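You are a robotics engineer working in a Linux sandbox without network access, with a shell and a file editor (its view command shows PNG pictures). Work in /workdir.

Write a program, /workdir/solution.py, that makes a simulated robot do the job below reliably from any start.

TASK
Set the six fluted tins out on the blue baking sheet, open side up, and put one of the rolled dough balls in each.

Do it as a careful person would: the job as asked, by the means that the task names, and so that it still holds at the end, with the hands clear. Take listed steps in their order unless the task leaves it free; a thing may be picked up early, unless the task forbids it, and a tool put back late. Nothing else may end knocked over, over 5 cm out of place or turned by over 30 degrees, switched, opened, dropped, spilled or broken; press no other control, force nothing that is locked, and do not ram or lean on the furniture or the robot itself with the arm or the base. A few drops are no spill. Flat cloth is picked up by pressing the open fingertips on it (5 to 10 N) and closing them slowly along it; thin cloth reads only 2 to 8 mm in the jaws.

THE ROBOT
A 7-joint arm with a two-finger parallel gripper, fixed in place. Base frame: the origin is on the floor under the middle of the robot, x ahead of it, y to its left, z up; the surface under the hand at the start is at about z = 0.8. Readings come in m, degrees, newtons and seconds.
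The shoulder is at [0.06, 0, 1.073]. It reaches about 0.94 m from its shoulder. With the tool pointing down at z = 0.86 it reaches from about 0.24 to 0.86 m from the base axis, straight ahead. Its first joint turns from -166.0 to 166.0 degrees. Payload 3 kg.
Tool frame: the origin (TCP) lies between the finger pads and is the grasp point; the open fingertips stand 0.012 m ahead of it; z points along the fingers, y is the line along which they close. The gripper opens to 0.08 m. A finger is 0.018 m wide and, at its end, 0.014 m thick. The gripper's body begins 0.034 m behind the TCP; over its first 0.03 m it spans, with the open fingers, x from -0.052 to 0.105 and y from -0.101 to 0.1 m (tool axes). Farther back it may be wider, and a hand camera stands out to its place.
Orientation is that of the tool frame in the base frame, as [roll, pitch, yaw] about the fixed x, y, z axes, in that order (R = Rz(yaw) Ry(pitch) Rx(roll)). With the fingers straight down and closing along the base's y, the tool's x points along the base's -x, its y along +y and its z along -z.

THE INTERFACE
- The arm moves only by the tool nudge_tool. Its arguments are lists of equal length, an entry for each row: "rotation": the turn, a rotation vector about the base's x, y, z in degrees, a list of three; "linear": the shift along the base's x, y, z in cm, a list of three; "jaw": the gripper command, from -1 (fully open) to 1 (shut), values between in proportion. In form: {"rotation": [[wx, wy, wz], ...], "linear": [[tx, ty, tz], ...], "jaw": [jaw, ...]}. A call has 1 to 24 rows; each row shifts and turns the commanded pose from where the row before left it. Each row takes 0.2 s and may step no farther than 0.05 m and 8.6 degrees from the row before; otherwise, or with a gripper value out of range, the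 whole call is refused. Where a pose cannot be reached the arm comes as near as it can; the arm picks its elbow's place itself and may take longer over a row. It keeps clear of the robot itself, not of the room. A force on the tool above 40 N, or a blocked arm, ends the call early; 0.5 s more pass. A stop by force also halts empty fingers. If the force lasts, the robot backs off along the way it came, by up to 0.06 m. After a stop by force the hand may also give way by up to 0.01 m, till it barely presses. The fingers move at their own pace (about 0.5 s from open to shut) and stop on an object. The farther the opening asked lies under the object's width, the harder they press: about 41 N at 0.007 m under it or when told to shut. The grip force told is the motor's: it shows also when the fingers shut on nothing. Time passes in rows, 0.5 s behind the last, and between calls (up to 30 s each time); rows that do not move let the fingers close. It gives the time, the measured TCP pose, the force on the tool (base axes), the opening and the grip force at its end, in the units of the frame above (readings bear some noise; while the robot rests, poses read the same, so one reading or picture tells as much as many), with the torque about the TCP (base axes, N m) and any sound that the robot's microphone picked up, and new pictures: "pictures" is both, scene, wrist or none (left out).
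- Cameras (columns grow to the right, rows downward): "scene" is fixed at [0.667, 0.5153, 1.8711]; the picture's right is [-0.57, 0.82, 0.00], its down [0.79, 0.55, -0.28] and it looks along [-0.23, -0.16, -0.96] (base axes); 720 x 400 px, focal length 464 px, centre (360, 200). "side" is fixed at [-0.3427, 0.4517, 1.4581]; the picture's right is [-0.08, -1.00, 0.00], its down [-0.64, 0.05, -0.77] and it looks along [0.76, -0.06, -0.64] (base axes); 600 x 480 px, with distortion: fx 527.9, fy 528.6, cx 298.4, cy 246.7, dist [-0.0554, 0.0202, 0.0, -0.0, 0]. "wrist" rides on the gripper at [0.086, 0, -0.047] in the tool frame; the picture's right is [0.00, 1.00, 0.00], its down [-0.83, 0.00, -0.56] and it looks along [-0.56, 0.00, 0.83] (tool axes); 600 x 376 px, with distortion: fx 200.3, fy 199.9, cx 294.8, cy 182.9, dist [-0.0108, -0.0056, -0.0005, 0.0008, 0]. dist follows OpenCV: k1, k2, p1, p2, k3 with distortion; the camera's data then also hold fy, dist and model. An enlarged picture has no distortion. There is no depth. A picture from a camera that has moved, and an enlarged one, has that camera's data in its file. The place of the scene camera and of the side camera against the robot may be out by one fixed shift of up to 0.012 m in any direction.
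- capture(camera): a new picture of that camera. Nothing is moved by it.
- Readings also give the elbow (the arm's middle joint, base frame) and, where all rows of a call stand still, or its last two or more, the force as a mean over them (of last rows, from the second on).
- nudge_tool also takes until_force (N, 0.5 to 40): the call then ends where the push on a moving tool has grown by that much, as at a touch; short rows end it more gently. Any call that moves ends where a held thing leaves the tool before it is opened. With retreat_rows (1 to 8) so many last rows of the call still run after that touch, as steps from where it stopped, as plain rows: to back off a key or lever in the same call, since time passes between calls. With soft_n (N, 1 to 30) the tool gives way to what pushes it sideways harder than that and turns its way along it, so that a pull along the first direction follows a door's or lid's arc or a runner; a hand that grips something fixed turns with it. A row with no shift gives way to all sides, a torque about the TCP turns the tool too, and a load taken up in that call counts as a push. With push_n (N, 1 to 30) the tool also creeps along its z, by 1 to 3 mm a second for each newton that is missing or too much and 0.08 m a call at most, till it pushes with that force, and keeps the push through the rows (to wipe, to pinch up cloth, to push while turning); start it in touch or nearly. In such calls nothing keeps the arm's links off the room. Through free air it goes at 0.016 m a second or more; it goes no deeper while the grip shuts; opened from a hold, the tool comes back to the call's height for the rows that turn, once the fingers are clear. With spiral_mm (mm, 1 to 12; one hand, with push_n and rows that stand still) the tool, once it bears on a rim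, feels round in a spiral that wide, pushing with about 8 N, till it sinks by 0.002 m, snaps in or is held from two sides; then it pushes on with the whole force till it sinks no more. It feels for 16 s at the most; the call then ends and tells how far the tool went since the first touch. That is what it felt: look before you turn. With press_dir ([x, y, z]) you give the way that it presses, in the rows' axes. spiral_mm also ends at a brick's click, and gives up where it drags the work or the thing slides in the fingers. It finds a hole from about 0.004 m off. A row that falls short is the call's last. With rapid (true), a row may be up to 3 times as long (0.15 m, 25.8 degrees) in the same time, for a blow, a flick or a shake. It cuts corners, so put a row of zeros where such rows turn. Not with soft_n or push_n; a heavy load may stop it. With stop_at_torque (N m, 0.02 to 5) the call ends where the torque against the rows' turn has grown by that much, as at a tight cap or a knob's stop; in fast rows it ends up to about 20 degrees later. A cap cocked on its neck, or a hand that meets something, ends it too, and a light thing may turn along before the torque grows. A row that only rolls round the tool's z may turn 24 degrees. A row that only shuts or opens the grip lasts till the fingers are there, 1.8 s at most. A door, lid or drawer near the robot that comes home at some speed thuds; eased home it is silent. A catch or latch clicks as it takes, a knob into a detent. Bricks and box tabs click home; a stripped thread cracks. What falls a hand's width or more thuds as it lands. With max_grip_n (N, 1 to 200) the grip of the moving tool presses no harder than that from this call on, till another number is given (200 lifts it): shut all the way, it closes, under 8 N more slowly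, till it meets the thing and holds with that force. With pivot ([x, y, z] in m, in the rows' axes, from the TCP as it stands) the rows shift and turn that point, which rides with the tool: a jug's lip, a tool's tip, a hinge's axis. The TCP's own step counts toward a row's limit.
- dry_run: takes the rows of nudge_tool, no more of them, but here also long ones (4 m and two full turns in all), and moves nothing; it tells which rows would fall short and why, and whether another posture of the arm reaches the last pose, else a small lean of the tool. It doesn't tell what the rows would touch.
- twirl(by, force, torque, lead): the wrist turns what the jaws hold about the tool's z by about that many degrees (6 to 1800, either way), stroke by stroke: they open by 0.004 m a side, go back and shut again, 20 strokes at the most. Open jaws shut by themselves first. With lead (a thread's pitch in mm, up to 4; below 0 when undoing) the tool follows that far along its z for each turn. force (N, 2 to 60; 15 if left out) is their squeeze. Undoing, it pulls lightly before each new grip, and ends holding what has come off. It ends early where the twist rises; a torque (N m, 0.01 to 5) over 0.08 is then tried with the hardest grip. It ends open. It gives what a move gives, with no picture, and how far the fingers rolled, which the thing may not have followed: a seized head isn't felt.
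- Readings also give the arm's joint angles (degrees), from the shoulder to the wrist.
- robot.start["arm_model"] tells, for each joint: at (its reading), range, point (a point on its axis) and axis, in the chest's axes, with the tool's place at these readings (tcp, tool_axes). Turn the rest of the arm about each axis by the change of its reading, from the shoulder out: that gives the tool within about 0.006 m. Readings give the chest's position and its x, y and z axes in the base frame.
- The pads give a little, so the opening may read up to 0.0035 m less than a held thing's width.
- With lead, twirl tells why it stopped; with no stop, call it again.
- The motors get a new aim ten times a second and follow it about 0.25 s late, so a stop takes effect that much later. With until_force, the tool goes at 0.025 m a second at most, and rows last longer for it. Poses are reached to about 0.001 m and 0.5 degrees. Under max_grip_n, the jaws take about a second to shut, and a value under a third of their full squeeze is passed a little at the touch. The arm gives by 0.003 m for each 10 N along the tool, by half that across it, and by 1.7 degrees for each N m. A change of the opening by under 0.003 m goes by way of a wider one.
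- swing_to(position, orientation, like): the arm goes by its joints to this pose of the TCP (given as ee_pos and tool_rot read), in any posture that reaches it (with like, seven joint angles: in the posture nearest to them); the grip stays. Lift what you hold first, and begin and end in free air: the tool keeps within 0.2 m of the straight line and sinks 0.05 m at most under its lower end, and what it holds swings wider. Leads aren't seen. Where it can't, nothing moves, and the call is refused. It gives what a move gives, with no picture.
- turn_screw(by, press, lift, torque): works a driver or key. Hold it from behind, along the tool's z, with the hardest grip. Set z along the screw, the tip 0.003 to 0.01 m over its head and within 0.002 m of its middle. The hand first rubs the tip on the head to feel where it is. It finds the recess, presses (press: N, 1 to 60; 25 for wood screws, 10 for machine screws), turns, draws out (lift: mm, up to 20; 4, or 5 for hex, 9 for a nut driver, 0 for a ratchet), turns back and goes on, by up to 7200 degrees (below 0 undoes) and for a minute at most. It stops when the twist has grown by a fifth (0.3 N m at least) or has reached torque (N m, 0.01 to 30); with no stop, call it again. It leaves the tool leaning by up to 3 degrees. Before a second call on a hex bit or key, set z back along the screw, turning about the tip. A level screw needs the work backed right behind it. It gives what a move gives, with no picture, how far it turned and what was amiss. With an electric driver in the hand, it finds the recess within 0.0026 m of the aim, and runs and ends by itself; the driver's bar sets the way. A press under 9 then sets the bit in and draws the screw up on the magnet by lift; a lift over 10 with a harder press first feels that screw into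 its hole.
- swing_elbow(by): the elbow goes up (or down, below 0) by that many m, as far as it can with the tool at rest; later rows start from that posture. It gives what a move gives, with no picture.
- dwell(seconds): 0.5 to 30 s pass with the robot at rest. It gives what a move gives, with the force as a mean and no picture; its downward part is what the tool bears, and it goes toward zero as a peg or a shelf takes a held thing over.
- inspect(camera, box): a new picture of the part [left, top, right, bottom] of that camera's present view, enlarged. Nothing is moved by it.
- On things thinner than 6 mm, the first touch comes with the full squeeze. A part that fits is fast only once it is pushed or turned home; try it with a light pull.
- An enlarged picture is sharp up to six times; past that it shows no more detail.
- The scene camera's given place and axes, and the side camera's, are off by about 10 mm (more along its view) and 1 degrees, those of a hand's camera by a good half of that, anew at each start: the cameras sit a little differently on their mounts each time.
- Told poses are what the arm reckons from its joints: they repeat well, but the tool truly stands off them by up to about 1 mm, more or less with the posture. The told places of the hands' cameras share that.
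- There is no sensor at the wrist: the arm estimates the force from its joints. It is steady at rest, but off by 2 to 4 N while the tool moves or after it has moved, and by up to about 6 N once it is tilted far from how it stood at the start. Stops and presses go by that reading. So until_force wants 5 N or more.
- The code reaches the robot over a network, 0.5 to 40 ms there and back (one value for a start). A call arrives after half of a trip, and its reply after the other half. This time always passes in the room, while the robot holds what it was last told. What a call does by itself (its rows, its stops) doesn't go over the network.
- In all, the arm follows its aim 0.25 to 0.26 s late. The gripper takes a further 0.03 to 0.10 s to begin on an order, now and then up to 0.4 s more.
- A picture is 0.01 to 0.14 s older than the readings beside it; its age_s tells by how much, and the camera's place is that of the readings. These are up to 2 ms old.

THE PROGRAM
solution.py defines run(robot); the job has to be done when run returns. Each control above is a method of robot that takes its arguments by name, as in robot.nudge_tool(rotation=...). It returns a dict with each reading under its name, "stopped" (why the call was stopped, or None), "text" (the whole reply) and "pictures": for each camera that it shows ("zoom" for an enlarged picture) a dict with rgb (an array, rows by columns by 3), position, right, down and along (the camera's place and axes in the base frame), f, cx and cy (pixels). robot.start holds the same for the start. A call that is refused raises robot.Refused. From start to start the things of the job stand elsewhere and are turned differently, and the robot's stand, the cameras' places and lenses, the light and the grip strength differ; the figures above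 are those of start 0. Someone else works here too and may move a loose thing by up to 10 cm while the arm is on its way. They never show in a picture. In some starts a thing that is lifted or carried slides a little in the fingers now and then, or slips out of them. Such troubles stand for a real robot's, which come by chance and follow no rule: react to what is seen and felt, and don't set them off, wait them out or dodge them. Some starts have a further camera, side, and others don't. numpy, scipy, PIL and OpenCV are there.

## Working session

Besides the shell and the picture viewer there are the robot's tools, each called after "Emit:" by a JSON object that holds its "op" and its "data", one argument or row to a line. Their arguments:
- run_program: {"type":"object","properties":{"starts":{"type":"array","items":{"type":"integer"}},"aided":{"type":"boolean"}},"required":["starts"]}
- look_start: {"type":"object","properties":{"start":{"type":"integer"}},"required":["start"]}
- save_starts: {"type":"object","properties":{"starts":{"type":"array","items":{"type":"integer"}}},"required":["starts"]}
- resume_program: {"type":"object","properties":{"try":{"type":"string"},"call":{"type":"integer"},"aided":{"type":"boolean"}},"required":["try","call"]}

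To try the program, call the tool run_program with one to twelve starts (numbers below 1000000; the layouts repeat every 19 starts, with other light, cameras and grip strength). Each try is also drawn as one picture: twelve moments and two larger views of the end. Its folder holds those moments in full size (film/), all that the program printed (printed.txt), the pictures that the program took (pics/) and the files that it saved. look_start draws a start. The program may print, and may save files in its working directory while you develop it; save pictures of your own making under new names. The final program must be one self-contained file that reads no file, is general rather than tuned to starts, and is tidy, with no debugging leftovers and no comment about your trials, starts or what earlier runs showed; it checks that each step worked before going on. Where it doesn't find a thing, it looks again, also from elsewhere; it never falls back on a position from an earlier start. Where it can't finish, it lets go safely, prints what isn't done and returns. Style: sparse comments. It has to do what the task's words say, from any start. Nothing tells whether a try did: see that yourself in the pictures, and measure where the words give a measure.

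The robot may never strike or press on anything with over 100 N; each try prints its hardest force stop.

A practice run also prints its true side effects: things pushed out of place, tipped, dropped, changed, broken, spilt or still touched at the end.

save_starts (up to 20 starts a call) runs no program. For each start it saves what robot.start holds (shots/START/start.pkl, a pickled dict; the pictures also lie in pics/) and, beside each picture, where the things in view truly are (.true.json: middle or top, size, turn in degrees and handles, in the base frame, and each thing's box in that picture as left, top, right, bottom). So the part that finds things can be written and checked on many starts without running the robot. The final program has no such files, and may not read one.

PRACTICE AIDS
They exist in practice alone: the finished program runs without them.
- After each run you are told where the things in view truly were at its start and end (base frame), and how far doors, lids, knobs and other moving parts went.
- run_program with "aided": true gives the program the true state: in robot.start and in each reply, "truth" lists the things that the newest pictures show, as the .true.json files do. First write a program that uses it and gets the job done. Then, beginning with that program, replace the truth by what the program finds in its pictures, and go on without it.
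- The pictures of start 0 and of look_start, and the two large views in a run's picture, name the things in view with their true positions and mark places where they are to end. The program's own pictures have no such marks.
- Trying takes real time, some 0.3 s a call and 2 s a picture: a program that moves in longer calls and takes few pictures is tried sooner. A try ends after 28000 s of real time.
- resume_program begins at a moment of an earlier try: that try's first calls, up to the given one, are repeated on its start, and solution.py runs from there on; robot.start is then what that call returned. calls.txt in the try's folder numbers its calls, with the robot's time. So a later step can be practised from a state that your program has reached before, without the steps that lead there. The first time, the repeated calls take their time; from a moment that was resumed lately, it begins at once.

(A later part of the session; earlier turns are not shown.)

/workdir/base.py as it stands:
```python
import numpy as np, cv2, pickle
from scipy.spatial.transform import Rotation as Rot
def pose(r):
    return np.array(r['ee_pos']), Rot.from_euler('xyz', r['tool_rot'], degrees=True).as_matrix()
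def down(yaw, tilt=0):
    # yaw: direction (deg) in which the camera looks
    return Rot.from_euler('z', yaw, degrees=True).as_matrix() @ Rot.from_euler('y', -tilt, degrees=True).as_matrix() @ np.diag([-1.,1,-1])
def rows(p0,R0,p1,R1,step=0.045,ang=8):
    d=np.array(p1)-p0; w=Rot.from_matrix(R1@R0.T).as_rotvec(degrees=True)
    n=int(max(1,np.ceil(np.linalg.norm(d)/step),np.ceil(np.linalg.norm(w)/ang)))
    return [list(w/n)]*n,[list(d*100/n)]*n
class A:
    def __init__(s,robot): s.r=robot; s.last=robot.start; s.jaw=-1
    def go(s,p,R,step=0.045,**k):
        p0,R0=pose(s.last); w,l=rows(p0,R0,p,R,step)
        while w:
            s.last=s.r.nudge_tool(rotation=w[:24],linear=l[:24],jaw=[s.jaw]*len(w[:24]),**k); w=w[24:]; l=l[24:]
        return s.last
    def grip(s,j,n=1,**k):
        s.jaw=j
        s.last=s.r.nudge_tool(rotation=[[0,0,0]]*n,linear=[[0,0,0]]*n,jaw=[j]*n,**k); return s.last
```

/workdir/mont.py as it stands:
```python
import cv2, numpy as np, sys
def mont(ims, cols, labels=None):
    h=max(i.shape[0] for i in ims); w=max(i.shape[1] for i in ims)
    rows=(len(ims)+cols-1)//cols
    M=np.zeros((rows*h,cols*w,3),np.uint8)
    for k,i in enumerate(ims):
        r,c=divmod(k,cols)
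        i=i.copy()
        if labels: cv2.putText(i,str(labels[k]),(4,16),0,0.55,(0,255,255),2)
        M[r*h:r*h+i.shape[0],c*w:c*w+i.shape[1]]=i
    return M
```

```bash
cd /workdir; cut -c1-330 runs/003_start0/printed.txt | head -95; python3 -c "
import json,pickle,numpy as np
for s in [0,19,38,1007,4,23,42,1011]:
    d=pickle.load(open(f'shots/{s}/start.pkl','rb'))
    t=json.load(open(f'shots/{s}/pics/000_scene.true.json'))['things']
    print(s,s%19,d['ee_pos'],list(d['pictures']),d['pictures']['scene']['position'],d['pictures']['scene']['f'],[x['centre'][:2] for x in t[:7]])
for s in range(1000,1016):
    d=pickle.load(open(f'shots/{s}/start.pkl','rb'))
    w=d['pictures']['wrist']
    print(s,s%19,d['ee_pos'],list(d['pictures']),d['pictures']['scene']['position'],d['pictures']['scene']['f'],d['pictures']['scene']['rgb'].shape,w['f'],w['cx'],w['cy'],w['rgb'].shape,w['position']-d['ee_pos'],w['along'])
"
```

```text
hover 2.7 [0.5095, 0.421, 0.8798] [179.7, 0.1, -135.2] F [-1.1, -1.2, 1.6] w 0.08 0.0 None []
down 5.3 [0.509, 0.421, 0.8279] [-179.8, 0.0, -134.7] F [-2.6, -1.2, 1.7] w 0.08 0.1 None []
grip 7.2 [0.509, 0.4211, 0.8282] [-179.8, 0.0, -134.7] F [-2.8, -1.0, 1.5] w 0.0611 8.8 None ['mean force: [-2.68, -1.09, 1.56]']
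     {'name': 'fluted tin', 'centre': [0.509, 0.421, 0.82], 'size': [0.062, 0.062, 0.023], 'yaw': 163.0, 'tilt': 0, 'foot_top_z': [0.808, 0.831]}
lift 8.1 [0.5091, 0.4201, 0.8745] [179.8, 0.3, -135.2] F [-1.2, 0.4, -1.1] w 0.0611 8.3 None []
     {'name': 'fluted tin', 'centre': [0.509, 0.42, 0.866], 'size': [0.062, 0.062, 0.023], 'yaw': 163.0, 'tilt': 0, 'foot_top_z': [0.854, 0.878]}
carry 11.1 [0.6958, 0.166, 0.8744] [-180.0, -0.5, 135.3] F [-1.2, 0.0, -0.9] w 0.0611 8.6 None []
     {'name': 'fluted tin', 'centre': [0.696, 0.166, 0.866], 'size': [0.062, 0.062, 0.023], 'yaw': 73.0, 'tilt': 1, 'foot_top_z': [0.854, 0.878]}
low 12.0 [0.6973, 0.1665, 0.8351] [-179.9, 0.0, 135.3] F [0.5, -0.3, -0.6] w 0.0611 8.8 None []
touch 14.0 [0.6972, 0.1666, 0.824] [-179.9, 0.0, 134.8] F [1.2, -0.4, 2.0] w 0.0611 8.5 stopped in row 8: the force on the tool changed by as much as was asked; the commanded pose now lies on the row's line, as far along as the tool got ["stopped in row 8: the force on the tool changed by as much as was asked; the commanded pose
     {'name': 'fluted tin', 'centre': [0.697, 0.166, 0.816], 'size': [0.062, 0.062, 0.023], 'yaw': 73.0, 'tilt': 0, 'foot_top_z': [0.804, 0.827]}
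open 14.9 [0.6972, 0.1666, 0.8239] [-179.9, 0.0, 134.8] F [1.3, -0.5, 1.5] w 0.08 0.0 None ['mean force: [1.34, -0.37, 1.6]']
up 15.9 [0.6954, 0.166, 0.8896] [-179.9, 0.0, 134.8] F [0.1, -0.9, 0.1] w 0.08 0.1 None []
     {'name': 'fluted tin', 'centre': [0.697, 0.166, 0.816], 'size': [0.062, 0.062, 0.023], 'yaw': 73.0, 'tilt': 0, 'foot_top_z': [0.804, 0.827]}
hover 18.7 [0.6251, 0.4424, 0.8808] [179.5, -0.3, 135.1] F [-1.1, -0.1, -0.3] w 0.08 0.0 None []
down 21.4 [0.6255, 0.443, 0.8274] [-179.9, 0.1, 135.1] F [-0.5, -1.4, 0.4] w 0.08 0.0 None []
grip 22.9 [0.6255, 0.4429, 0.8274] [-179.9, 0.1, 135.1] F [-0.6, -1.5, -0.1] w 0.0607 18.1 None ['mean force: [-0.56, -1.48, 0.02]']
     {'name': 'fluted tin', 'centre': [0.625, 0.443, 0.82], 'size': [0.062, 0.062, 0.023], 'yaw': -45.0, 'tilt': 0, 'foot_top_z': [0.808, 0.831]}
lift 23.8 [0.625, 0.4429, 0.8746] [-179.8, 0.1, 135.1] F [1.6, 0.7, -1.7] w 0.0607 18.2 None []
     {'name': 'fluted tin', 'centre': [0.625, 0.443, 0.867], 'size': [0.062, 0.062, 0.023], 'yaw': -45.0, 'tilt': 0, 'foot_top_z': [0.855, 0.878]}
carry 25.5 [0.7702, 0.2411, 0.8759] [179.7, -0.2, 134.9] F [-0.7, -0.9, -0.4] w 0.0607 18.8 None []
     {'name': 'fluted tin', 'centre': [0.77, 0.241, 0.868], 'size': [0.062, 0.062, 0.023], 'yaw': -45.0, 'tilt': 1, 'foot_top_z': [0.856, 0.88]}
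low 26.4 [0.7714, 0.2408, 0.8344] [-179.9, 0.0, 134.9] F [-2.8, -1.4, -0.9] w 0.0607 18.5 None []
touch 28.7 [0.7714, 0.2409, 0.8237] [-179.9, 0.0, 134.9] F [-0.6, -0.2, 0.9] w 0.0607 19.3 stopped in row 9: the force on the tool changed by as much as was asked; the commanded pose now lies on the row's line, as far along as the tool got ["stopped in row 9: the force on the tool changed by as much as was asked; the commanded p
     {'name': 'fluted tin', 'centre': [0.771, 0.241, 0.816], 'size': [0.062, 0.062, 0.023], 'yaw': -45.0, 'tilt': 0, 'foot_top_z': [0.804, 0.827]}
open 29.6 [0.7713, 0.2409, 0.8237] [-179.9, 0.0, 134.9] F [-0.5, -0.1, 0.6] w 0.0798 0.0 None ['mean force: [-0.45, -0.13, 0.59]']
up 30.5 [0.771, 0.2402, 0.8895] [-179.9, -0.1, 134.9] F [-1.4, 0.2, 0.8] w 0.0798 0.0 None []
     {'name': 'fluted tin', 'centre': [0.771, 0.241, 0.816], 'size': [0.062, 0.062, 0.023], 'yaw': -45.0, 'tilt': 0, 'foot_top_z': [0.804, 0.827]}
hover 34.5 [0.605, 0.3366, 0.88] [179.7, -0.1, 135.4] F [-0.7, -1.1, -0.1] w 0.0798 0.0 None []
down 37.2 [0.6046, 0.3362, 0.8243] [-179.7, -0.2, 134.9] F [-1.9, 0.2, 1.8] w 0.0798 0.1 None []
grip 39.1 [0.6046, 0.3361, 0.8244] [-179.7, -0.2, 134.9] F [-1.8, 0.2, 1.7] w 0.0607 6.7 None ['mean force: [-1.79, 0.2, 1.68]']
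     {'name': 'fluted tin', 'centre': [0.604, 0.336, 0.816], 'size': [0.062, 0.062, 0.023], 'yaw': 158.0, 'tilt': 13, 'foot_top_z': [0.796, 0.836]}
lift 40.1 [0.6051, 0.3359, 0.8743] [-180.0, -0.1, 134.9] F [-1.6, -1.9, -2.2] w 0.0607 6.6 None []
     {'name': 'fluted tin', 'centre': [0.605, 0.336, 0.866], 'size': [0.062, 0.062, 0.023], 'yaw': 158.0, 'tilt': 13, 'foot_top_z': [0.846, 0.886]}
carry 42.0 [0.6227, 0.0921, 0.875] [179.9, 0.2, 135.1] F [-0.2, 1.5, -0.6] w 0.0607 7.4 None []
     {'name': 'fluted tin', 'centre': [0.622, 0.092, 0.867], 'size': [0.062, 0.062, 0.023], 'yaw': 159.0, 'tilt': 12, 'foot_top_z': [0.847, 0.887]}
low 42.8 [0.6227, 0.0922, 0.8359] [-179.9, 0.2, 135.0] F [-1.7, 1.0, -1.3] w 0.0607 7.3 None []
touch 44.9 [0.6227, 0.0925, 0.8244] [-180.0, 0.0, 135.1] F [-0.6, 1.5, -0.6] w 0.0607 6.6 stopped in row 8: the force on the tool changed by as much as was asked; the commanded pose now lies on the row's line, as far along as the tool got ["stopped in row 8: the force on the tool changed by as much as was asked; the commanded po
     {'name': 'fluted tin', 'centre': [0.624, 0.091, 0.816], 'size': [0.062, 0.062, 0.023], 'yaw': 158.0, 'tilt': 1, 'foot_top_z': [0.803, 0.829]}
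open 46.2 [0.6227, 0.0926, 0.8244] [-180.0, 0.0, 135.1] F [-0.6, 1.7, -0.5] w 0.0798 0.1 None ['mean force: [-0.6, 1.64, -0.5]']
up 47.2 [0.6218, 0.0919, 0.8904] [-180.0, 0.0, 135.1] F [-0.7, -0.8, -0.1] w 0.0798 0.0 None []
     {'name': 'fluted tin', 'centre': [0.624, 0.091, 0.816], 'size': [0.062, 0.062, 0.023], 'yaw': 158.0, 'tilt': 0, 'foot_top_z': [0.804, 0.827]}
down 55.8 [0.4579, 0.5362, 0.8258] [-179.8, -0.2, -45.2] F [-1.6, 1.8, 0.7] w 0.0798 0.1 None []
grip 59.1 [0.4579, 0.5363, 0.8257] [-179.8, -0.2, -45.2] F [-1.5, 0.8, 1.1] w 0.037 2.3 None ['mean force: [-1.62, 1.62, 0.86]']
     {'name': 'dough ball', 'centre': [0.458, 0.536, 0.821], 'top_z': 0.843}
lift 62.0 [0.4585, 0.536, 0.8854] [-180.0, 0.3, -44.7] F [0.0, -2.8, -3.7] w 0.0232 2.3 None []
     {'name': 'dough ball', 'centre': [0.459, 0.536, 0.879], 'top_z': 0.904}
carry 67.1 [0.6412, 0.2534, 0.885] [-179.9, 0.0, 91.9] F [-1.0, 1.4, -1.8] w 0.0151 3.8 None ['out of reach, approached as far as the arm can: row 18 (row 18: joint 7 at its end (1 is at the shoulder); short by 0.008 m and 3.0 degrees)']
     {'name': 'fluted tin', 'centre': [0.697, 0.166, 0.816], 'size': [0.062, 0.062, 0.023], 'yaw': 73.0, 'tilt': 0, 'foot_top_z': [0.804, 0.827]}
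low 68.5 [0.6412, 0.2534, 0.8848] [-179.9, 0.0, 92.4] F [-1.1, 1.1, -1.4] w 0.015 3.9 None ['out of reach, approached as far as the arm can: row 1 (row 1: joint 7 at its end (1 is at the shoulder); short by 0.018 m and 7.0 degrees)']
touch 81.9 [0.641, 0.2372, 0.8775] [178.7, 0.7, 92.4] F [-0.4, 1.6, 0.7] w 0.0149 3.4 None []
     {'name': 'fluted tin', 'centre': [0.697, 0.166, 0.816], 'size': [0.062, 0.062, 0.023], 'yaw': 73.0, 'tilt': 0, 'foot_top_z': [0.804, 0.827]}
open 83.1 [0.6411, 0.2372, 0.8775] [178.7, 0.7, 92.4] F [-0.5, 1.4, 1.6] w 0.08 0.0 None ['mean force: [-0.5, 1.55, 1.44]']
up 83.8 [0.6411, 0.2373, 0.8775] [178.7, 0.7, 92.4] F [-0.4, 1.3, 1.6] w 0.08 0.0 None ['out of reach, approached as far as the arm can: row 1 (row 1: joint 7 at its end (1 is at the shoulder); short by 0.015 m and 7.0 degrees)']
     {'name': 'fluted tin', 'centre': [0.697, 0.166, 0.816], 'size': [0.062, 0.062, 0.023], 'yaw': 73.0, 'tilt': 0, 'foot_top_z': [0.804, 0.827]}
down 91.5 [0.3989, 0.5869, 0.8257] [-180.0, -0.1, -45.0] F [0.0, 0.3, 4.8] w 0.08 0.1 None []
grip 95.4 [0.3987, 0.587, 0.8256] [-179.9, 0.2, -44.9] F [-2.3, 0.8, 2.7] w 0.0316 3.7 None ['mean force: [-1.35, 0.42, 2.12]']
     {'name': 'dough ball', 'centre': [0.399, 0.587, 0.822], 'top_z': 0.845}
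lift 98.3 [0.3985, 0.5867, 0.885] [-180.0, -0.3, -44.9] F [-0.5, -1.1, -2.7] w 0.0184 4.0 None []
     {'name': 'dough ball', 'centre': [0.399, 0.586, 0.88], 'top_z': 0.906}
carry 102.6 [0.5739, 0.1993, 0.8847] [179.8, 0.2, 95.6] F [-2.0, 0.9, -1.1] w 0.0151 3.1 None ['out of reach, approached as far as the arm can: row 19 (row 19: joint 7 at its end (1 is at the shoulder); short by 0.024 m and 8.0 degrees)']
     {'name': 'fluted tin', 'centre': [0.624, 0.091, 0.816], 'size': [0.062, 0.062, 0.023], 'yaw': 158.0, 'tilt': 0, 'foot_top_z': [0.804, 0.827]}
low 103.3 [0.5738, 0.1996, 0.8847] [179.8, 0.3, 95.5] F [-2.1, 0.8, -1.5] w 0.0151 3.6 None ['out of reach, approached as far as the arm can: row 1 (row 1: joint 7 at its end (1 is at the shoulder); short by 0.025 m and 8.0 degrees)']
touch 106.6 [0.5716, 0.198, 0.8828] [180.0, 0.4, 96.0] F [-1.7, -0.2, -1.5] w 0.0114 6.1 None ['out of reach, approached as far as the arm can: row 2 (row 2: joint 2, 7 at its end (1 is at the shoulder); short by 0.004 m and 1.0 degrees)']
     {'name': 'fluted tin', 'centre': [0.624, 0.091, 0.816], 'size': [0.062, 0.062, 0.023], 'yaw': 158.0, 'tilt': 0, 'foot_top_z': [0.804, 0.827]}
open 107.8 [0.5716, 0.1981, 0.8828] [179.5, 0.2, 96.0] F [-2.4, 0.2, 0.2] w 0.08 0.0 None ['mean force: [-2.29, 0.07, -0.27]']
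up 108.5 [0.5707, 0.1976, 0.8827] [179.5, 0.2, 96.0] F [-2.0, -0.2, -0.7] w 0.08 0.1 None ['out of reach, approached as far as the arm can: row 1 (row 1: joint 2, 7 at its end (1 is at the shoulder); short by 0.024 m and 8.0 degrees)']
     {'name': 'fluted tin', 'centre': [0.624, 0.091, 0.816], 'size': [0.062, 0.062, 0.023], 'yaw': 158.0, 'tilt': 0, 'foot_top_z': [0.804, 0.827]}
(462, 178) [0.23114724 0.51385551 0.82      ]
(457, 146) [0.16720618 0.46077894 0.82      ]
(484, 137) [0.10882665 0.50286422 0.82      ]
(487, 164) [0.16597516 0.54489615 0.82      ]
(483, 202) [0.25416388 0.58567798 0.82      ]
(517, 130) [0.04599992 0.56031423 0.82      ]
(523, 161) [0.10947786 0.61259196 0.82      ]
(551, 174) [0.10039432 0.68417149 0.82      ]
(360, 187) [0.38928069 0.32606938 0.82      ]
down 110.0 [0.5687, 0.1999, 0.8836] [179.5, 0.3, 96.6] F [-1.7, 0.1, -1.3] w 0.08 0.1 None ['out of reach, approached as far as the arm can: row 1 (row 1: joint 7 at its end (1 is at the shoulder); short by 0.026 m and 7.0 degrees)']
grip 115.5 [0.5687, 0.2, 0.8835] [179.5, 0.4, 96.6] F [-2.2, -0.5, -1.5] w 0.0 8.3 None ['mean force: [-1.96, -0.36, -1.44]']
lift 116.3 [0.5679, 0.2001, 0.883] [179.6, 0.5, 97.0] F [-1.9, -1.1, -1.7] w 0.0 7.8 None ['out of reach, approached as far as the arm can: row 1 (row 1: joint 7 at its end (1 is at the shoulder); short by 0.026 m and 7.0 degrees)']
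carry 117.0 [0.5677, 0.2002, 0.8826] [179.6, 0.6, 96.9] F [-1.8, -1.0, -1.7] w 0.0 7.9 None ['out of reach, approached as far as the arm can: row 1 (row 1: joint 7 at its end (1 is at the shoulder); short by 0.041 m and 8.0 degrees)']
     {'name': 'fluted tin', 'centre': [0.771, 0.241, 0.816], 'size': [0.062, 0.062, 0.023], 'yaw': -45.0, 'tilt': 0, 'foot_top_z': [0.804, 0.827]}
low 117.8 [0.5677, 0.2002, 0.8826] [179.6, 0.6, 96.9] F [-1.8, -1.1, -1.8] w 0.0 8.2 None ['out of reach, approached as far as the arm can: row 1 (row 1: joint 7 at its end (1 is at the shoulder); short by 0.042 m and 8.0 degrees)']
touch 123.2 [0.5756, 0.2099, 0.8788] [179.2, 1.3, 96.9] F [0.0, 0.9, 0.7] w 0.0 7.5 None ['out of reach, approached as far as the arm can: row 3 (row 3: joint 2, 7 at its end (1 is at the shoulder); short by 0.004 m and 1.0 degrees)']
     {'name': 'fluted tin', 'centre': [0.771, 0.241, 0.816], 'size': [0.062, 0.062, 0.023], 'yaw': -45.0, 'tilt': 0, 'foot_top_z': [0.804, 0.827]}
open 124.3 [0.5763, 0.2104, 0.8787] [179.2, 1.4, 96.9] F [-0.1, 1.1, 0.7] w 0.0798 0.2 None ['mean force: [-0.07, 0.87, 0.84]']
up 125.1 [0.5773, 0.2101, 0.8792] [179.2, 1.4, 96.9] F [0.9, 0.5, -0.4] w 0.0798 0.2 None ['out of reach, approached as far as the arm can: row 1 (row 1: joint 7 at its end (1 is at the shoulder); short by 0.038 m and 7.0 degrees)']
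     {'name': 'fluted tin', 'centre': [0.771, 0.241, 0.816], 'size': [0.062, 0.062, 0.023], 'yaw': -45.0, 'tilt': 0, 'foot_top_z': [0.804, 0.827]}
0 0 [0.4572, 0.3229, 1.1078] ['scene', 'wrist', 'side'] [0.667  0.5153 1.8711] 463.7 [[0.672, 0.191], [0.544, 0.627], [0.605, 0.336], [0.509, 0.421], [0.625, 0.443], [0.621, 0.571], [0.698, 0.506]]
19 0 [0.3698, 0.2263, 1.0926] ['scene', 'wrist', 'side'] [0.2179 0.3852 1.8731] 371.8 [[0.672, 0.191], [0.544, 0.628], [0.604, 0.336], [0.509, 0.422], [0.625, 0.443], [0.621, 0.572], [0.698, 0.506]]
38 0 [0.014, 0.4936, 1.0613] ['scene', 'wrist', 'side'] [0.4965 0.3489 1.8981] 382.3 [[0.672, 0.191], [0.544, 0.627], [0.605, 0.336], [0.509, 0.421], [0.625, 0.443], [0.621, 0.571], [0.698, 0.506]]
1007 0 [0.1059, 0.474, 1.0703] ['scene', 'wrist', 'side'] [0.4529 0.5648 1.8917] 398.3 [[0.672, 0.191], [0.544, 0.627], [0.605, 0.336], [0.509, 0.421], [0.625, 0.443], [0.621, 0.571], [0.698, 0.506]]
4 4 [0.1851, 0.5072, 1.0829] ['scene', 'wrist', 'side'] [0.46   0.4695 1.8923] 330.7 [[0.72, 0.18], [0.565, 0.468], [0.508, 0.367], [0.63, 0.527], [0.693, 0.458], [0.681, 0.608], [0.758, 0.517]]
23 4 [0.4225, 0.2226, 1.086] ['scene', 'wrist', 'side'] [0.5447 0.7701 1.8259] 437.9 [[0.72, 0.18], [0.565, 0.468], [0.508, 0.367], [0.63, 0.527], [0.693, 0.458], [0.681, 0.608], [0.758, 0.517]]
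42 4 [0.1218, 0.4952, 1.0984] ['scene', 'wrist', 'side'] [0.5103 0.3404 1.8914] 423.6 [[0.72, 0.18], [0.565, 0.468], [0.508, 0.367], [0.63, 0.527], [0.693, 0.458], [0.681, 0.608], [0.758, 0.517]]
1011 4 [0.4878, 0.207, 1.109] ['scene', 'wrist', 'side'] [0.7499 0.6054 1.8445] 498.4 [[0.72, 0.18], [0.565, 0.468], [0.508, 0.367], [0.63, 0.527], [0.693, 0.457], [0.681, 0.608], [0.759, 0.516]]
1000 12 [0.5157, -0.0221, 1.0688] ['scene', 'wrist', 'side'] [0.6795 0.0245 2.2368] 549.5 (400, 720, 3) 200.3 294.8 182.9 (376, 600, 3) [-0.086  -0.0004  0.047 ] [ 0.5612 -0.0014 -0.8276]
1001 13 [0.2997, 0.3372, 1.1281] ['scene', 'wrist', 'side'] [0.4124 0.4551 1.9024] 360.8 (400, 720, 3) 200.3 294.8 182.9 (376, 600, 3) [-0.085  -0.0003  0.047 ] [ 5.614e-01 -1.000e-04 -8.275e-01]
1002 14 [0.1029, 0.4201, 1.1317] ['scene', 'wrist', 'side'] [0.7578 0.2358 1.8504] 347.7 (400, 720, 3) 200.3 294.8 182.9 (376, 600, 3) [-0.086   0.0003  0.0469] [ 0.5638 -0.     -0.8259]
1003 15 [0.3805, 0.1409, 1.0826] ['scene', 'wrist', 'side'] [0.456  0.4765 1.8743] 484.0 (400, 720, 3) 200.3 294.8 182.9 (376, 600, 3) [-0.0851 -0.0003  0.047 ] [ 0.5615 -0.0018 -0.8275]
1004 16 [0.5011, -0.0611, 1.1002] ['scene', 'wrist', 'side'] [0.8404 0.0037 1.8405] 502.2 (400, 720, 3) 200.3 294.8 182.9 (376, 600, 3) [-0.0864 -0.0005  0.0469] [ 0.5618  0.     -0.8273]
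1005 17 [0.4455, 0.3041, 1.0475] ['scene', 'wrist', 'side'] [0.7556 0.6701 2.1661] 549.5 (400, 720, 3) 200.3 294.8 182.9 (376, 600, 3) [-0.0851  0.0006  0.047 ] [ 0.5624 -0.0013 -0.8268]
1006 18 [0.5018, 0.182, 1.1031] ['scene', 'wrist', 'side'] [0.6655 0.2863 1.8591] 412.9 (400, 720, 3) 200.3 294.8 182.9 (376, 600, 3) [-0.0854 -0.0008  0.0469] [ 5.613e-01 -1.000e-04 -8.276e-01]
1007 0 [0.1059, 0.474, 1.0703] ['scene', 'wrist', 'side'] [0.4529 0.5648 1.8917] 398.3 (400, 720, 3) 200.3 294.8 182.9 (376, 600, 3) [-0.0848 -0.0002  0.047 ] [ 5.618e-01 -2.000e-04 -8.273e-01]
1008 1 [0.3643, 0.3475, 1.0662] ['scene', 'wrist', 'side'] [0.4884 0.5017 1.8792] 466.4 (400, 720, 3) 200.3 294.8 182.9 (376, 600, 3) [-0.0851  0.0005  0.0469] [ 0.5623  0.     -0.8269]
1009 2 [0.3812, -0.0796, 1.1196] ['scene', 'wrist', 'side'] [ 0.5851 -0.4979  1.8619] 459.6 (400, 720, 3) 200.3 294.8 182.9 (376, 600, 3) [-0.0856  0.0005  0.0471] [ 0.5622  0.001  -0.8271]
1010 3 [0.2391, 0.4324, 1.0374] ['scene', 'wrist', 'side'] [0.3096 0.4376 1.8927] 334.5 (400, 720, 3) 200.3 294.8 182.9 (376, 600, 3) [-0.0856  0.0005  0.0467] [ 0.562  -0.0018 -0.8271]
1011 4 [0.4878, 0.207, 1.109] ['scene', 'wrist', 'side'] [0.7499 0.6054 1.8445] 498.4 (400, 720, 3) 200.3 294.8 182.9 (376, 600, 3) [-0.0863 -0.0004  0.0472] [ 0.5615  0.0014 -0.8274]
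1012 5 [0.381, 0.2131, 1.1084] ['scene', 'wrist', 'side'] [0.4306 0.4923 1.8902] 475.6 (400, 720, 3) 200.3 294.8 182.9 (376, 600, 3) [-0.0867 -0.0004  0.0472] [ 5.614e-01 -5.000e-04 -8.276e-01]
1013 6 [0.4178, 0.3186, 1.0432] ['scene', 'wrist', 'side'] [ 0.5427 -0.1197  1.8989] 464.3 (400, 720, 3) 200.3 294.8 182.9 (376, 600, 3) [-0.0859 -0.001   0.0469] [ 5.639e-01  2.000e-04 -8.258e-01]
1014 7 [0.3987, 0.2771, 1.0617] ['scene', 'wrist', 'side'] [0.5229 0.5204 1.8858] 517.8 (400, 720, 3) 200.3 294.8 182.9 (376, 600, 3) [-8.53e-02  1.00e-04  4.69e-02] [ 5.625e-01  7.000e-04 -8.268e-01]
1015 8 [0.3114, 0.4207, 1.1093] ['scene', 'wrist', 'side'] [0.3192 0.5195 1.8794] 351.4 (400, 720, 3) 200.3 294.8 182.9 (376, 600, 3) [-0.0863  0.0003  0.047 ] [ 5.610e-01 -7.000e-04 -8.278e-01]
```

View /workdir/runs/003_start0/film.png

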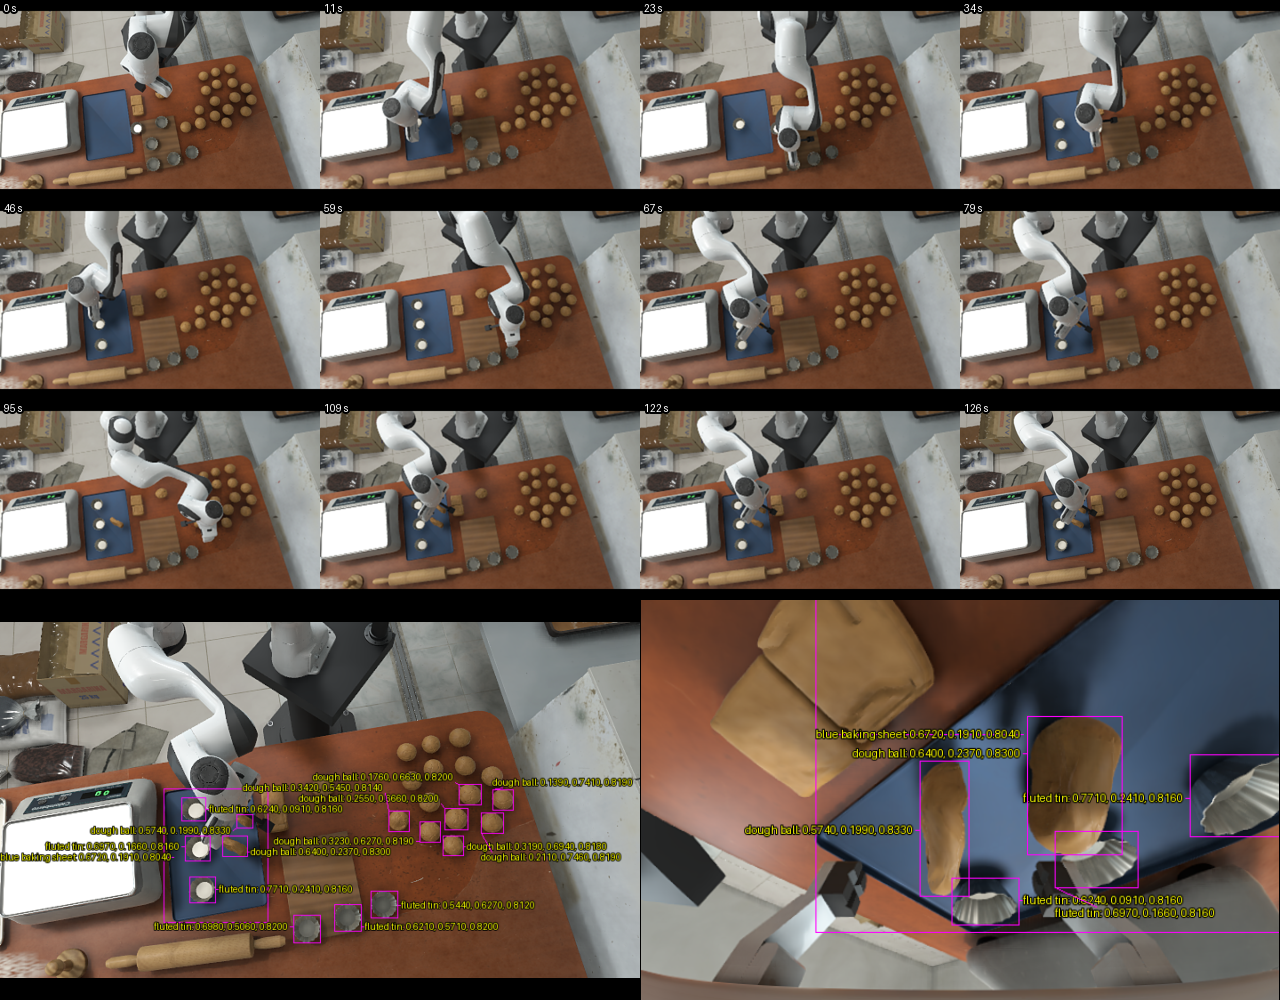

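```bash
cd /workdir; ls runs/003_start0/pics | grep png | tr '\n' ' '; python3 -c "
import cv2,glob
from mont import mont
f=sorted(glob.glob('runs/003_start0/pics/*_wrist.png'))
n=[x.split('/')[-1][:3] for x in f]
ims=[cv2.imread(x) for x in f]
cv2.imwrite('tmp/a.png',mont(ims[1:6]+ims[11:15],3,n[1:6]+n[11:15]))
cv2.imwrite('tmp/b.png',mont(ims[16:28],3,n[16:28]))
"
```

```text
000_scene.png 000_side.png 000_wrist.png 005_wrist.png 006_wrist.png 007_wrist.png 010_wrist.png 012_wrist.png 017_wrist.png 019_wrist.png 020_wrist.png 022_wrist.png 025_wrist.png 030_wrist.png 031_wrist.png 033_wrist.png 035_wrist.png 038_wrist.png 039_wrist.png 042_wrist.png 044_wrist.png 045_wrist.png 048_wrist.png 050_wrist.png 052_wrist.png 053_zoom.png 055_wrist.png 056_wrist.png 059_wrist.png 061_wrist.png 062_wrist.png 065_wrist.png 066_wrist.png 067_wrist.png 068_zoom.png 070_wrist.png 072_wrist.png 074_wrist.png 076_wrist.png 077_wrist.png 079_wrist.png 080_wrist.png 081_wrist.png 082_wrist.png 084_wrist.png 085_zoom.png 087_wrist.png 088_scene.png 088_wrist.png 089_zoom.png 
```

View /workdir/tmp/a.png

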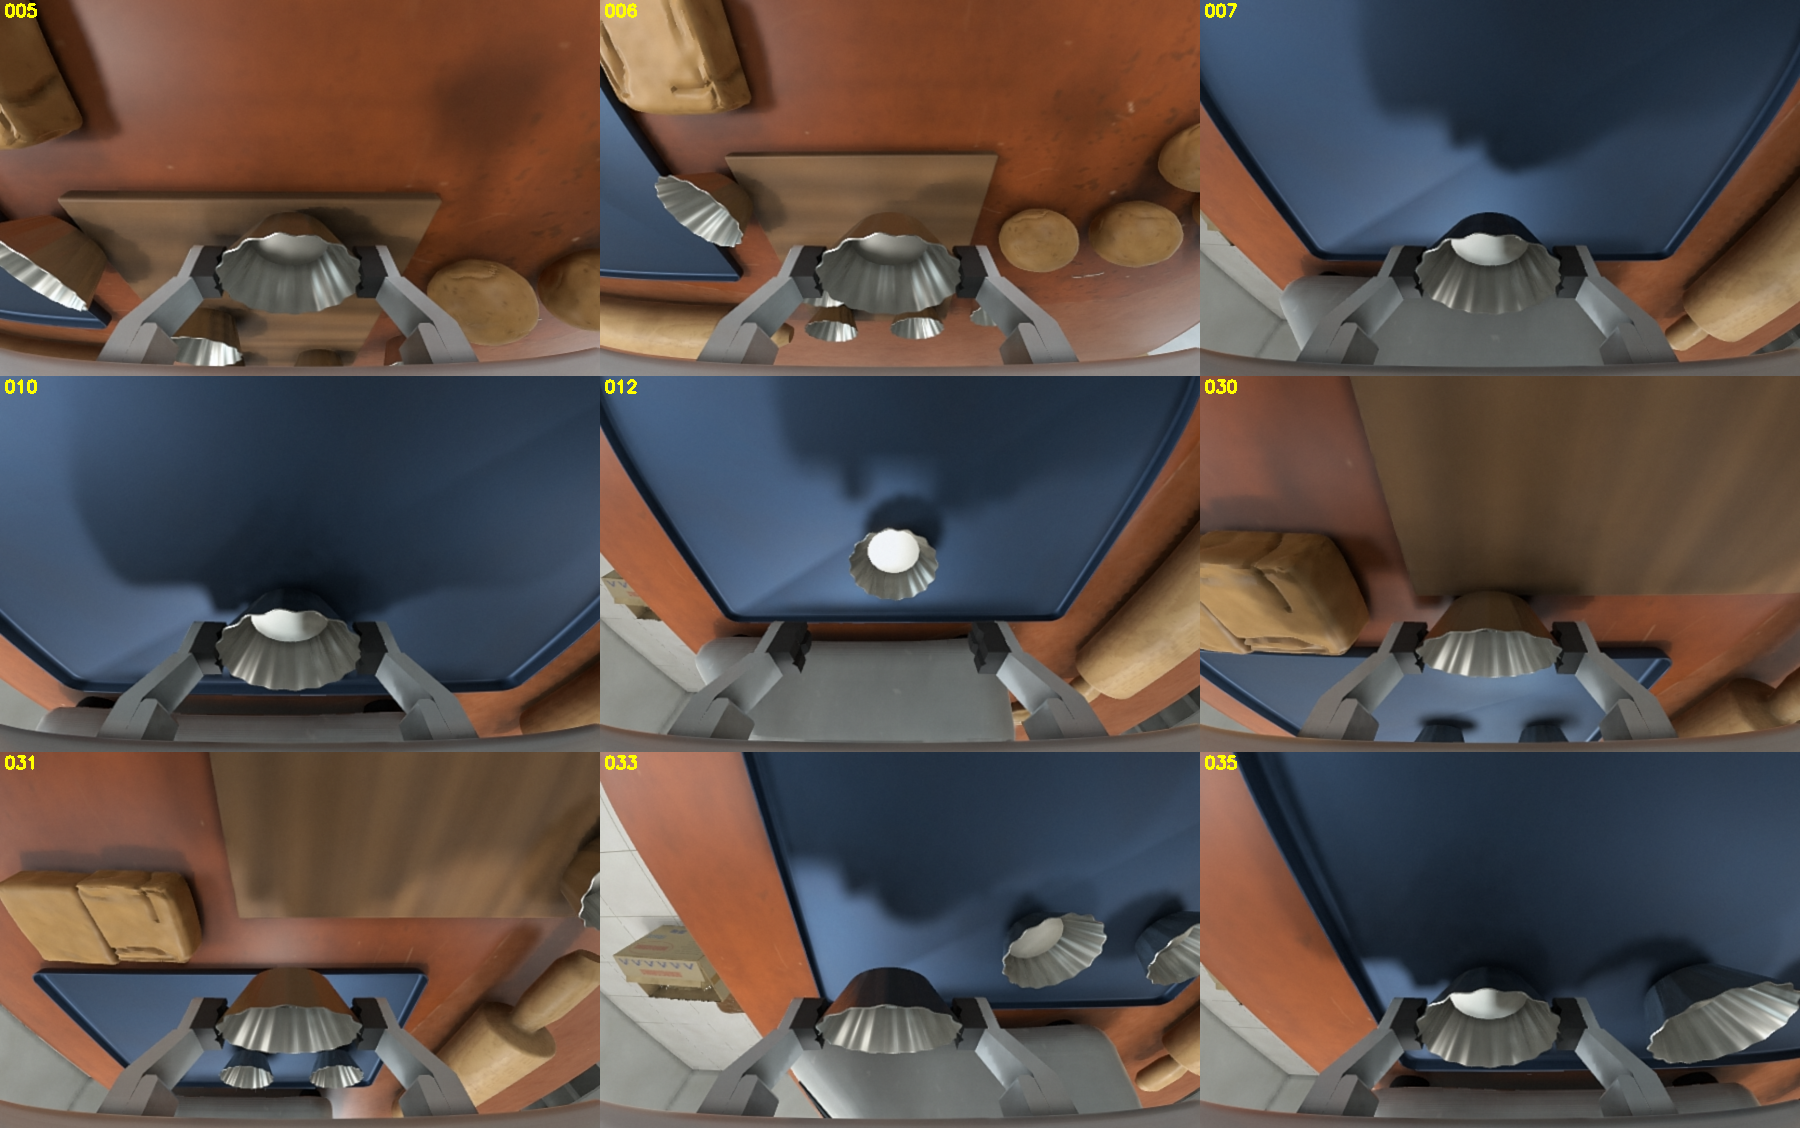

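View /workdir/tmp/b.png

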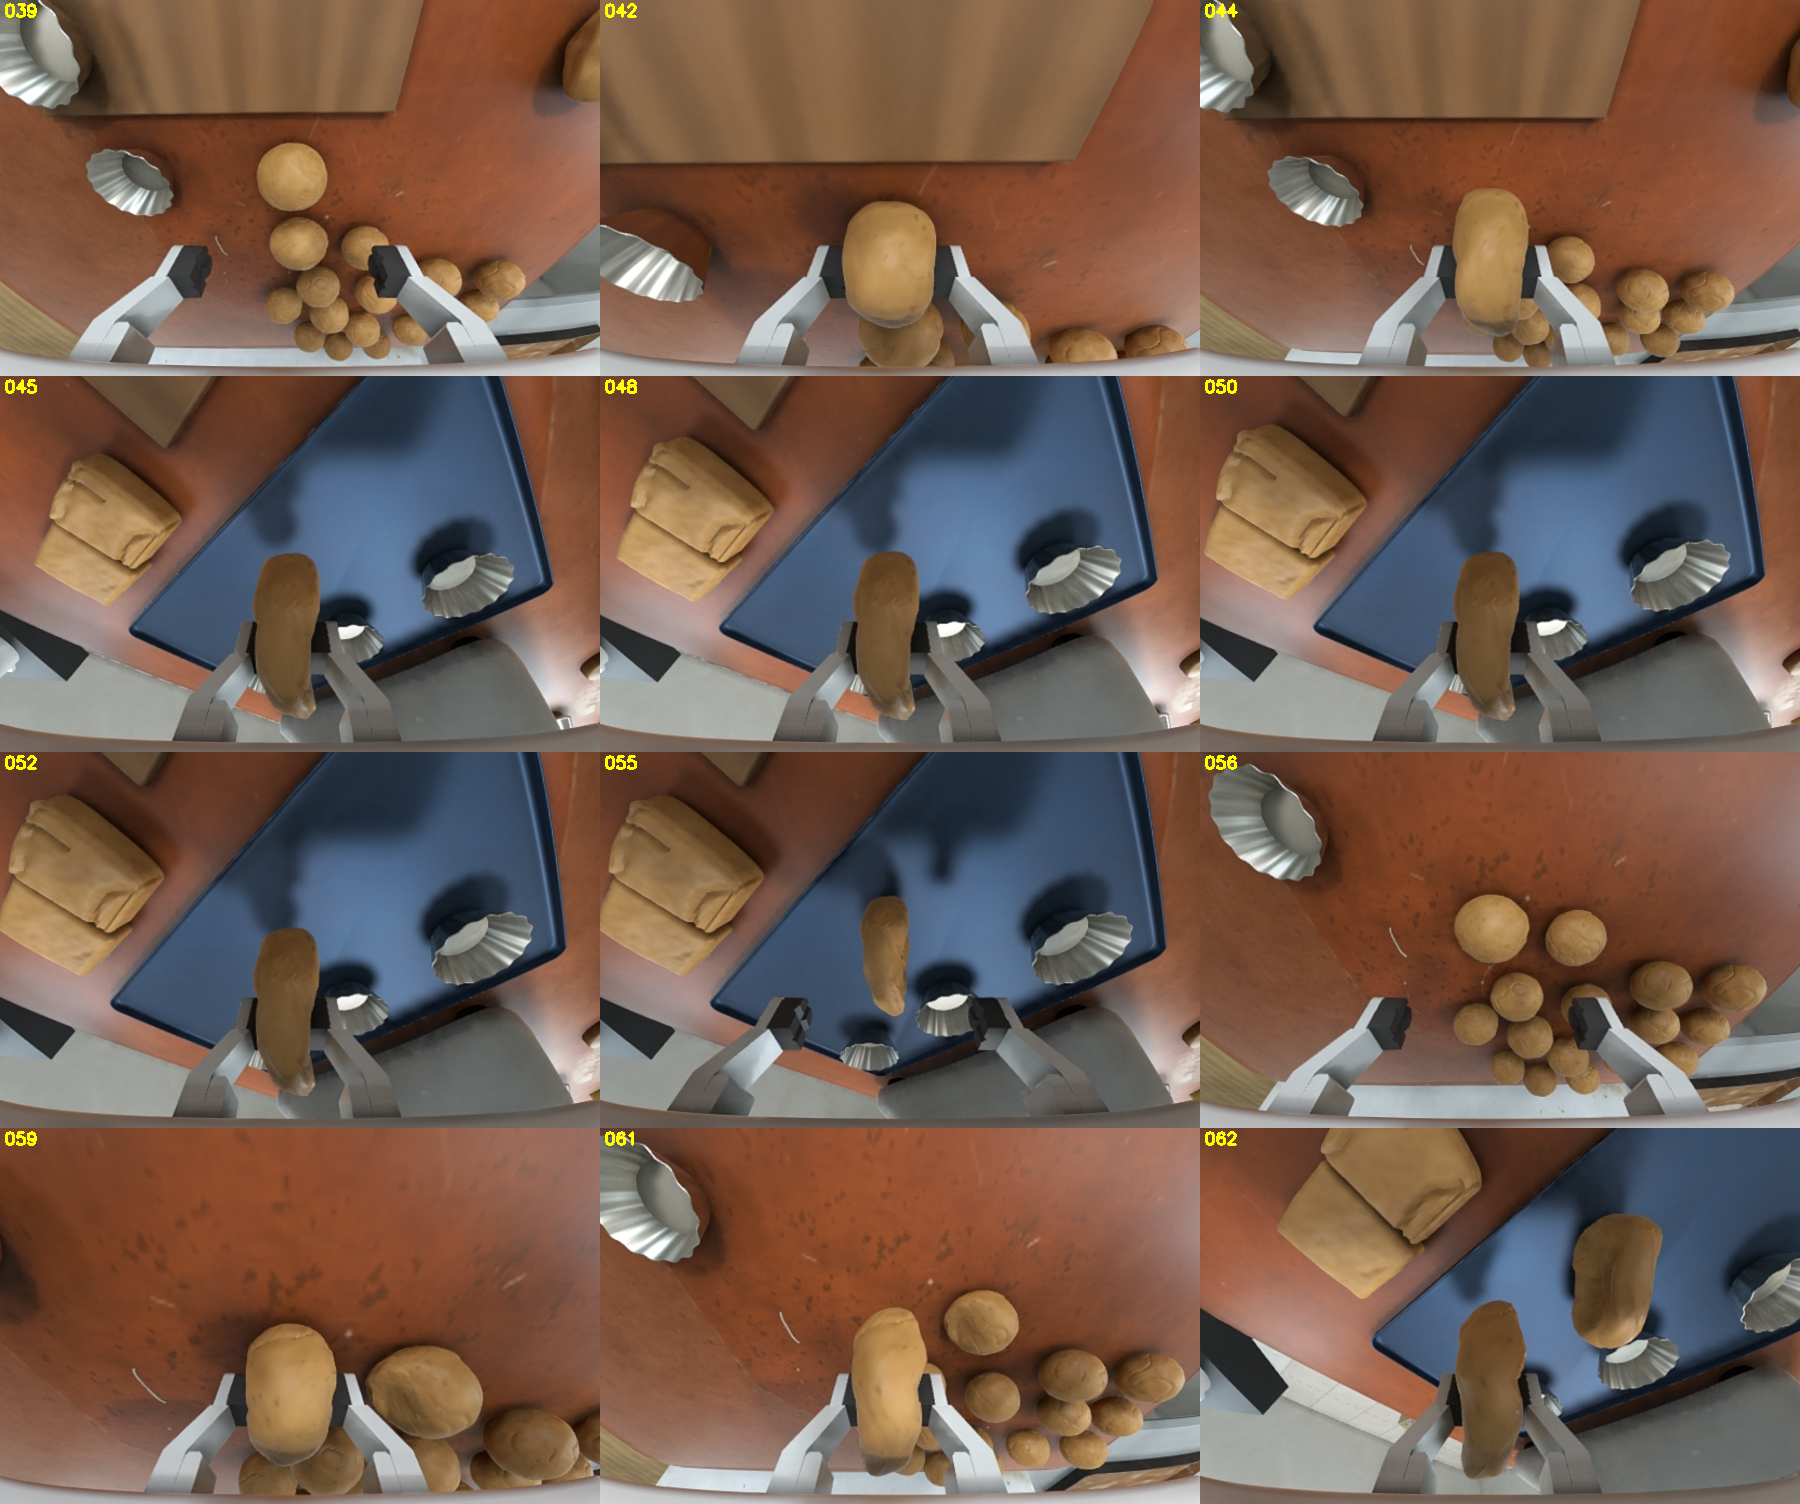

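```bash
cd /workdir; cat base.py > solution.py; cat >> solution.py <<'E'
def show(tag,r):
    print(tag,r['t'],r['ee_pos'],'F',r['contact_force'],'w',r['width'],r['finger_force'],r['stopped'],[l for l in r['text'].split('\n') if l.split(':')[0] not in ('t','ee_pos','tool_rot','contact_force','torque','width','finger_force','joint angles','elbow','chest position','chest axes',"joints allow a turn about the tool's z of",'mean force')])
def near(r,p):
    for t in r['truth']:
        if np.hypot(t['centre'][0]-p[0],t['centre'][1]-p[1])<0.04 and 'ball' in t['name']:
            c=np.array(t['corners']); print('    ',t['centre'],t['top_z'],np.linalg.norm(c[0]-c[2]).round(4),np.linalg.norm(c[1]-c[3]).round(4))
def jaw(w): return 1-w/0.04
def run(robot):
    a=A(robot)
    B=[(t['centre'][:2],t) for t in robot.start['truth'] if 'ball' in t['name']]
    extra=[[0.231,0.514],[0.167,0.461],[0.109,0.503],[0.166,0.545],[0.254,0.586],[0.046,0.56],[0.109,0.613],[0.1,0.684]]
    allb=[b[0] for b in B]+extra
    def best(p):
        def cl(y):
            u=np.array([-np.sin(np.radians(y)),np.cos(np.radians(y))])
            return min(np.linalg.norm(np.array(p)+s*0.04*u-q) for s in (1,-1) for q in allb if q!=p)
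        return max(range(-20,150,5),key=cl)
    def ball(p,d,z,sq,F,q,h=0.826):
        print('=====',p,d,sq,F)
        R=down(best(p)); allb.remove(p)
        a.jaw=jaw(d+0.014)
        a.go([*p,0.89],R,pictures='wrist',max_grip_n=F); near(a.last,p)
        show('down',a.go([*p,h],R,until_force=8,pictures='none'))
        show('grip',a.grip(jaw(d-sq),pictures='wrist')); near(a.last,p)
        show('lift',a.go([*p,0.88],R,until_force=10,pictures='none')); near(a.last,p)
        if a.last['stopped']:
            a.grip(jaw(d+0.014)); a.go([*p,0.9],R); return
        show('dwell',robot.dwell(seconds=3))
        R=down(-45+30)
        show('carry',a.go([*q,0.88],R,pictures='wrist')); near(a.last,q)
        show('dwell',robot.dwell(seconds=8))
        show('low',a.go([*q,h+0.007],R,pictures='wrist')); near(a.last,q)
        show('open',a.grip(jaw(d+0.014),pictures='none'))
        show('up',a.go([*q,0.89],R,pictures='wrist')); near(a.last,q)
    c=np.array([0.672,0.191]); X=np.array([1,1])/2**.5; Y=np.array([-1,1])/2**.5
    Q=[c+y*Y+x*X for y in (0.0,0.075) for x in (-0.12,-0.04,0.04,0.12)]
    B.sort(key=lambda b:np.hypot(b[0][0]-0.458,b[0][1]-0.536))
    for (p,t),(sq,F,h),q in zip(B,[(0.004,200,0.826),(0.007,200,0.826),(0.012,1,0.826),(0.012,2,0.826),(0.007,3,0.830),(0.002,200,0.826)],Q):
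        cn=np.array(t['corners']); d=(np.linalg.norm(cn[0]-cn[2])+np.linalg.norm(cn[1]-cn[3]))/2-0.002
        ball(p,d,0,sq,F,q,h)
    ball(extra[4],0.046,0,0.006,5,Q[6])
    a.go([0.45,0.3,1.1],down(0),pictures='both')
    robot.inspect(camera='scene',box=[170,160,350,350])
    robot.inspect(camera='side',box=[290,120,490,240])
E
```

```text
(no output)
```

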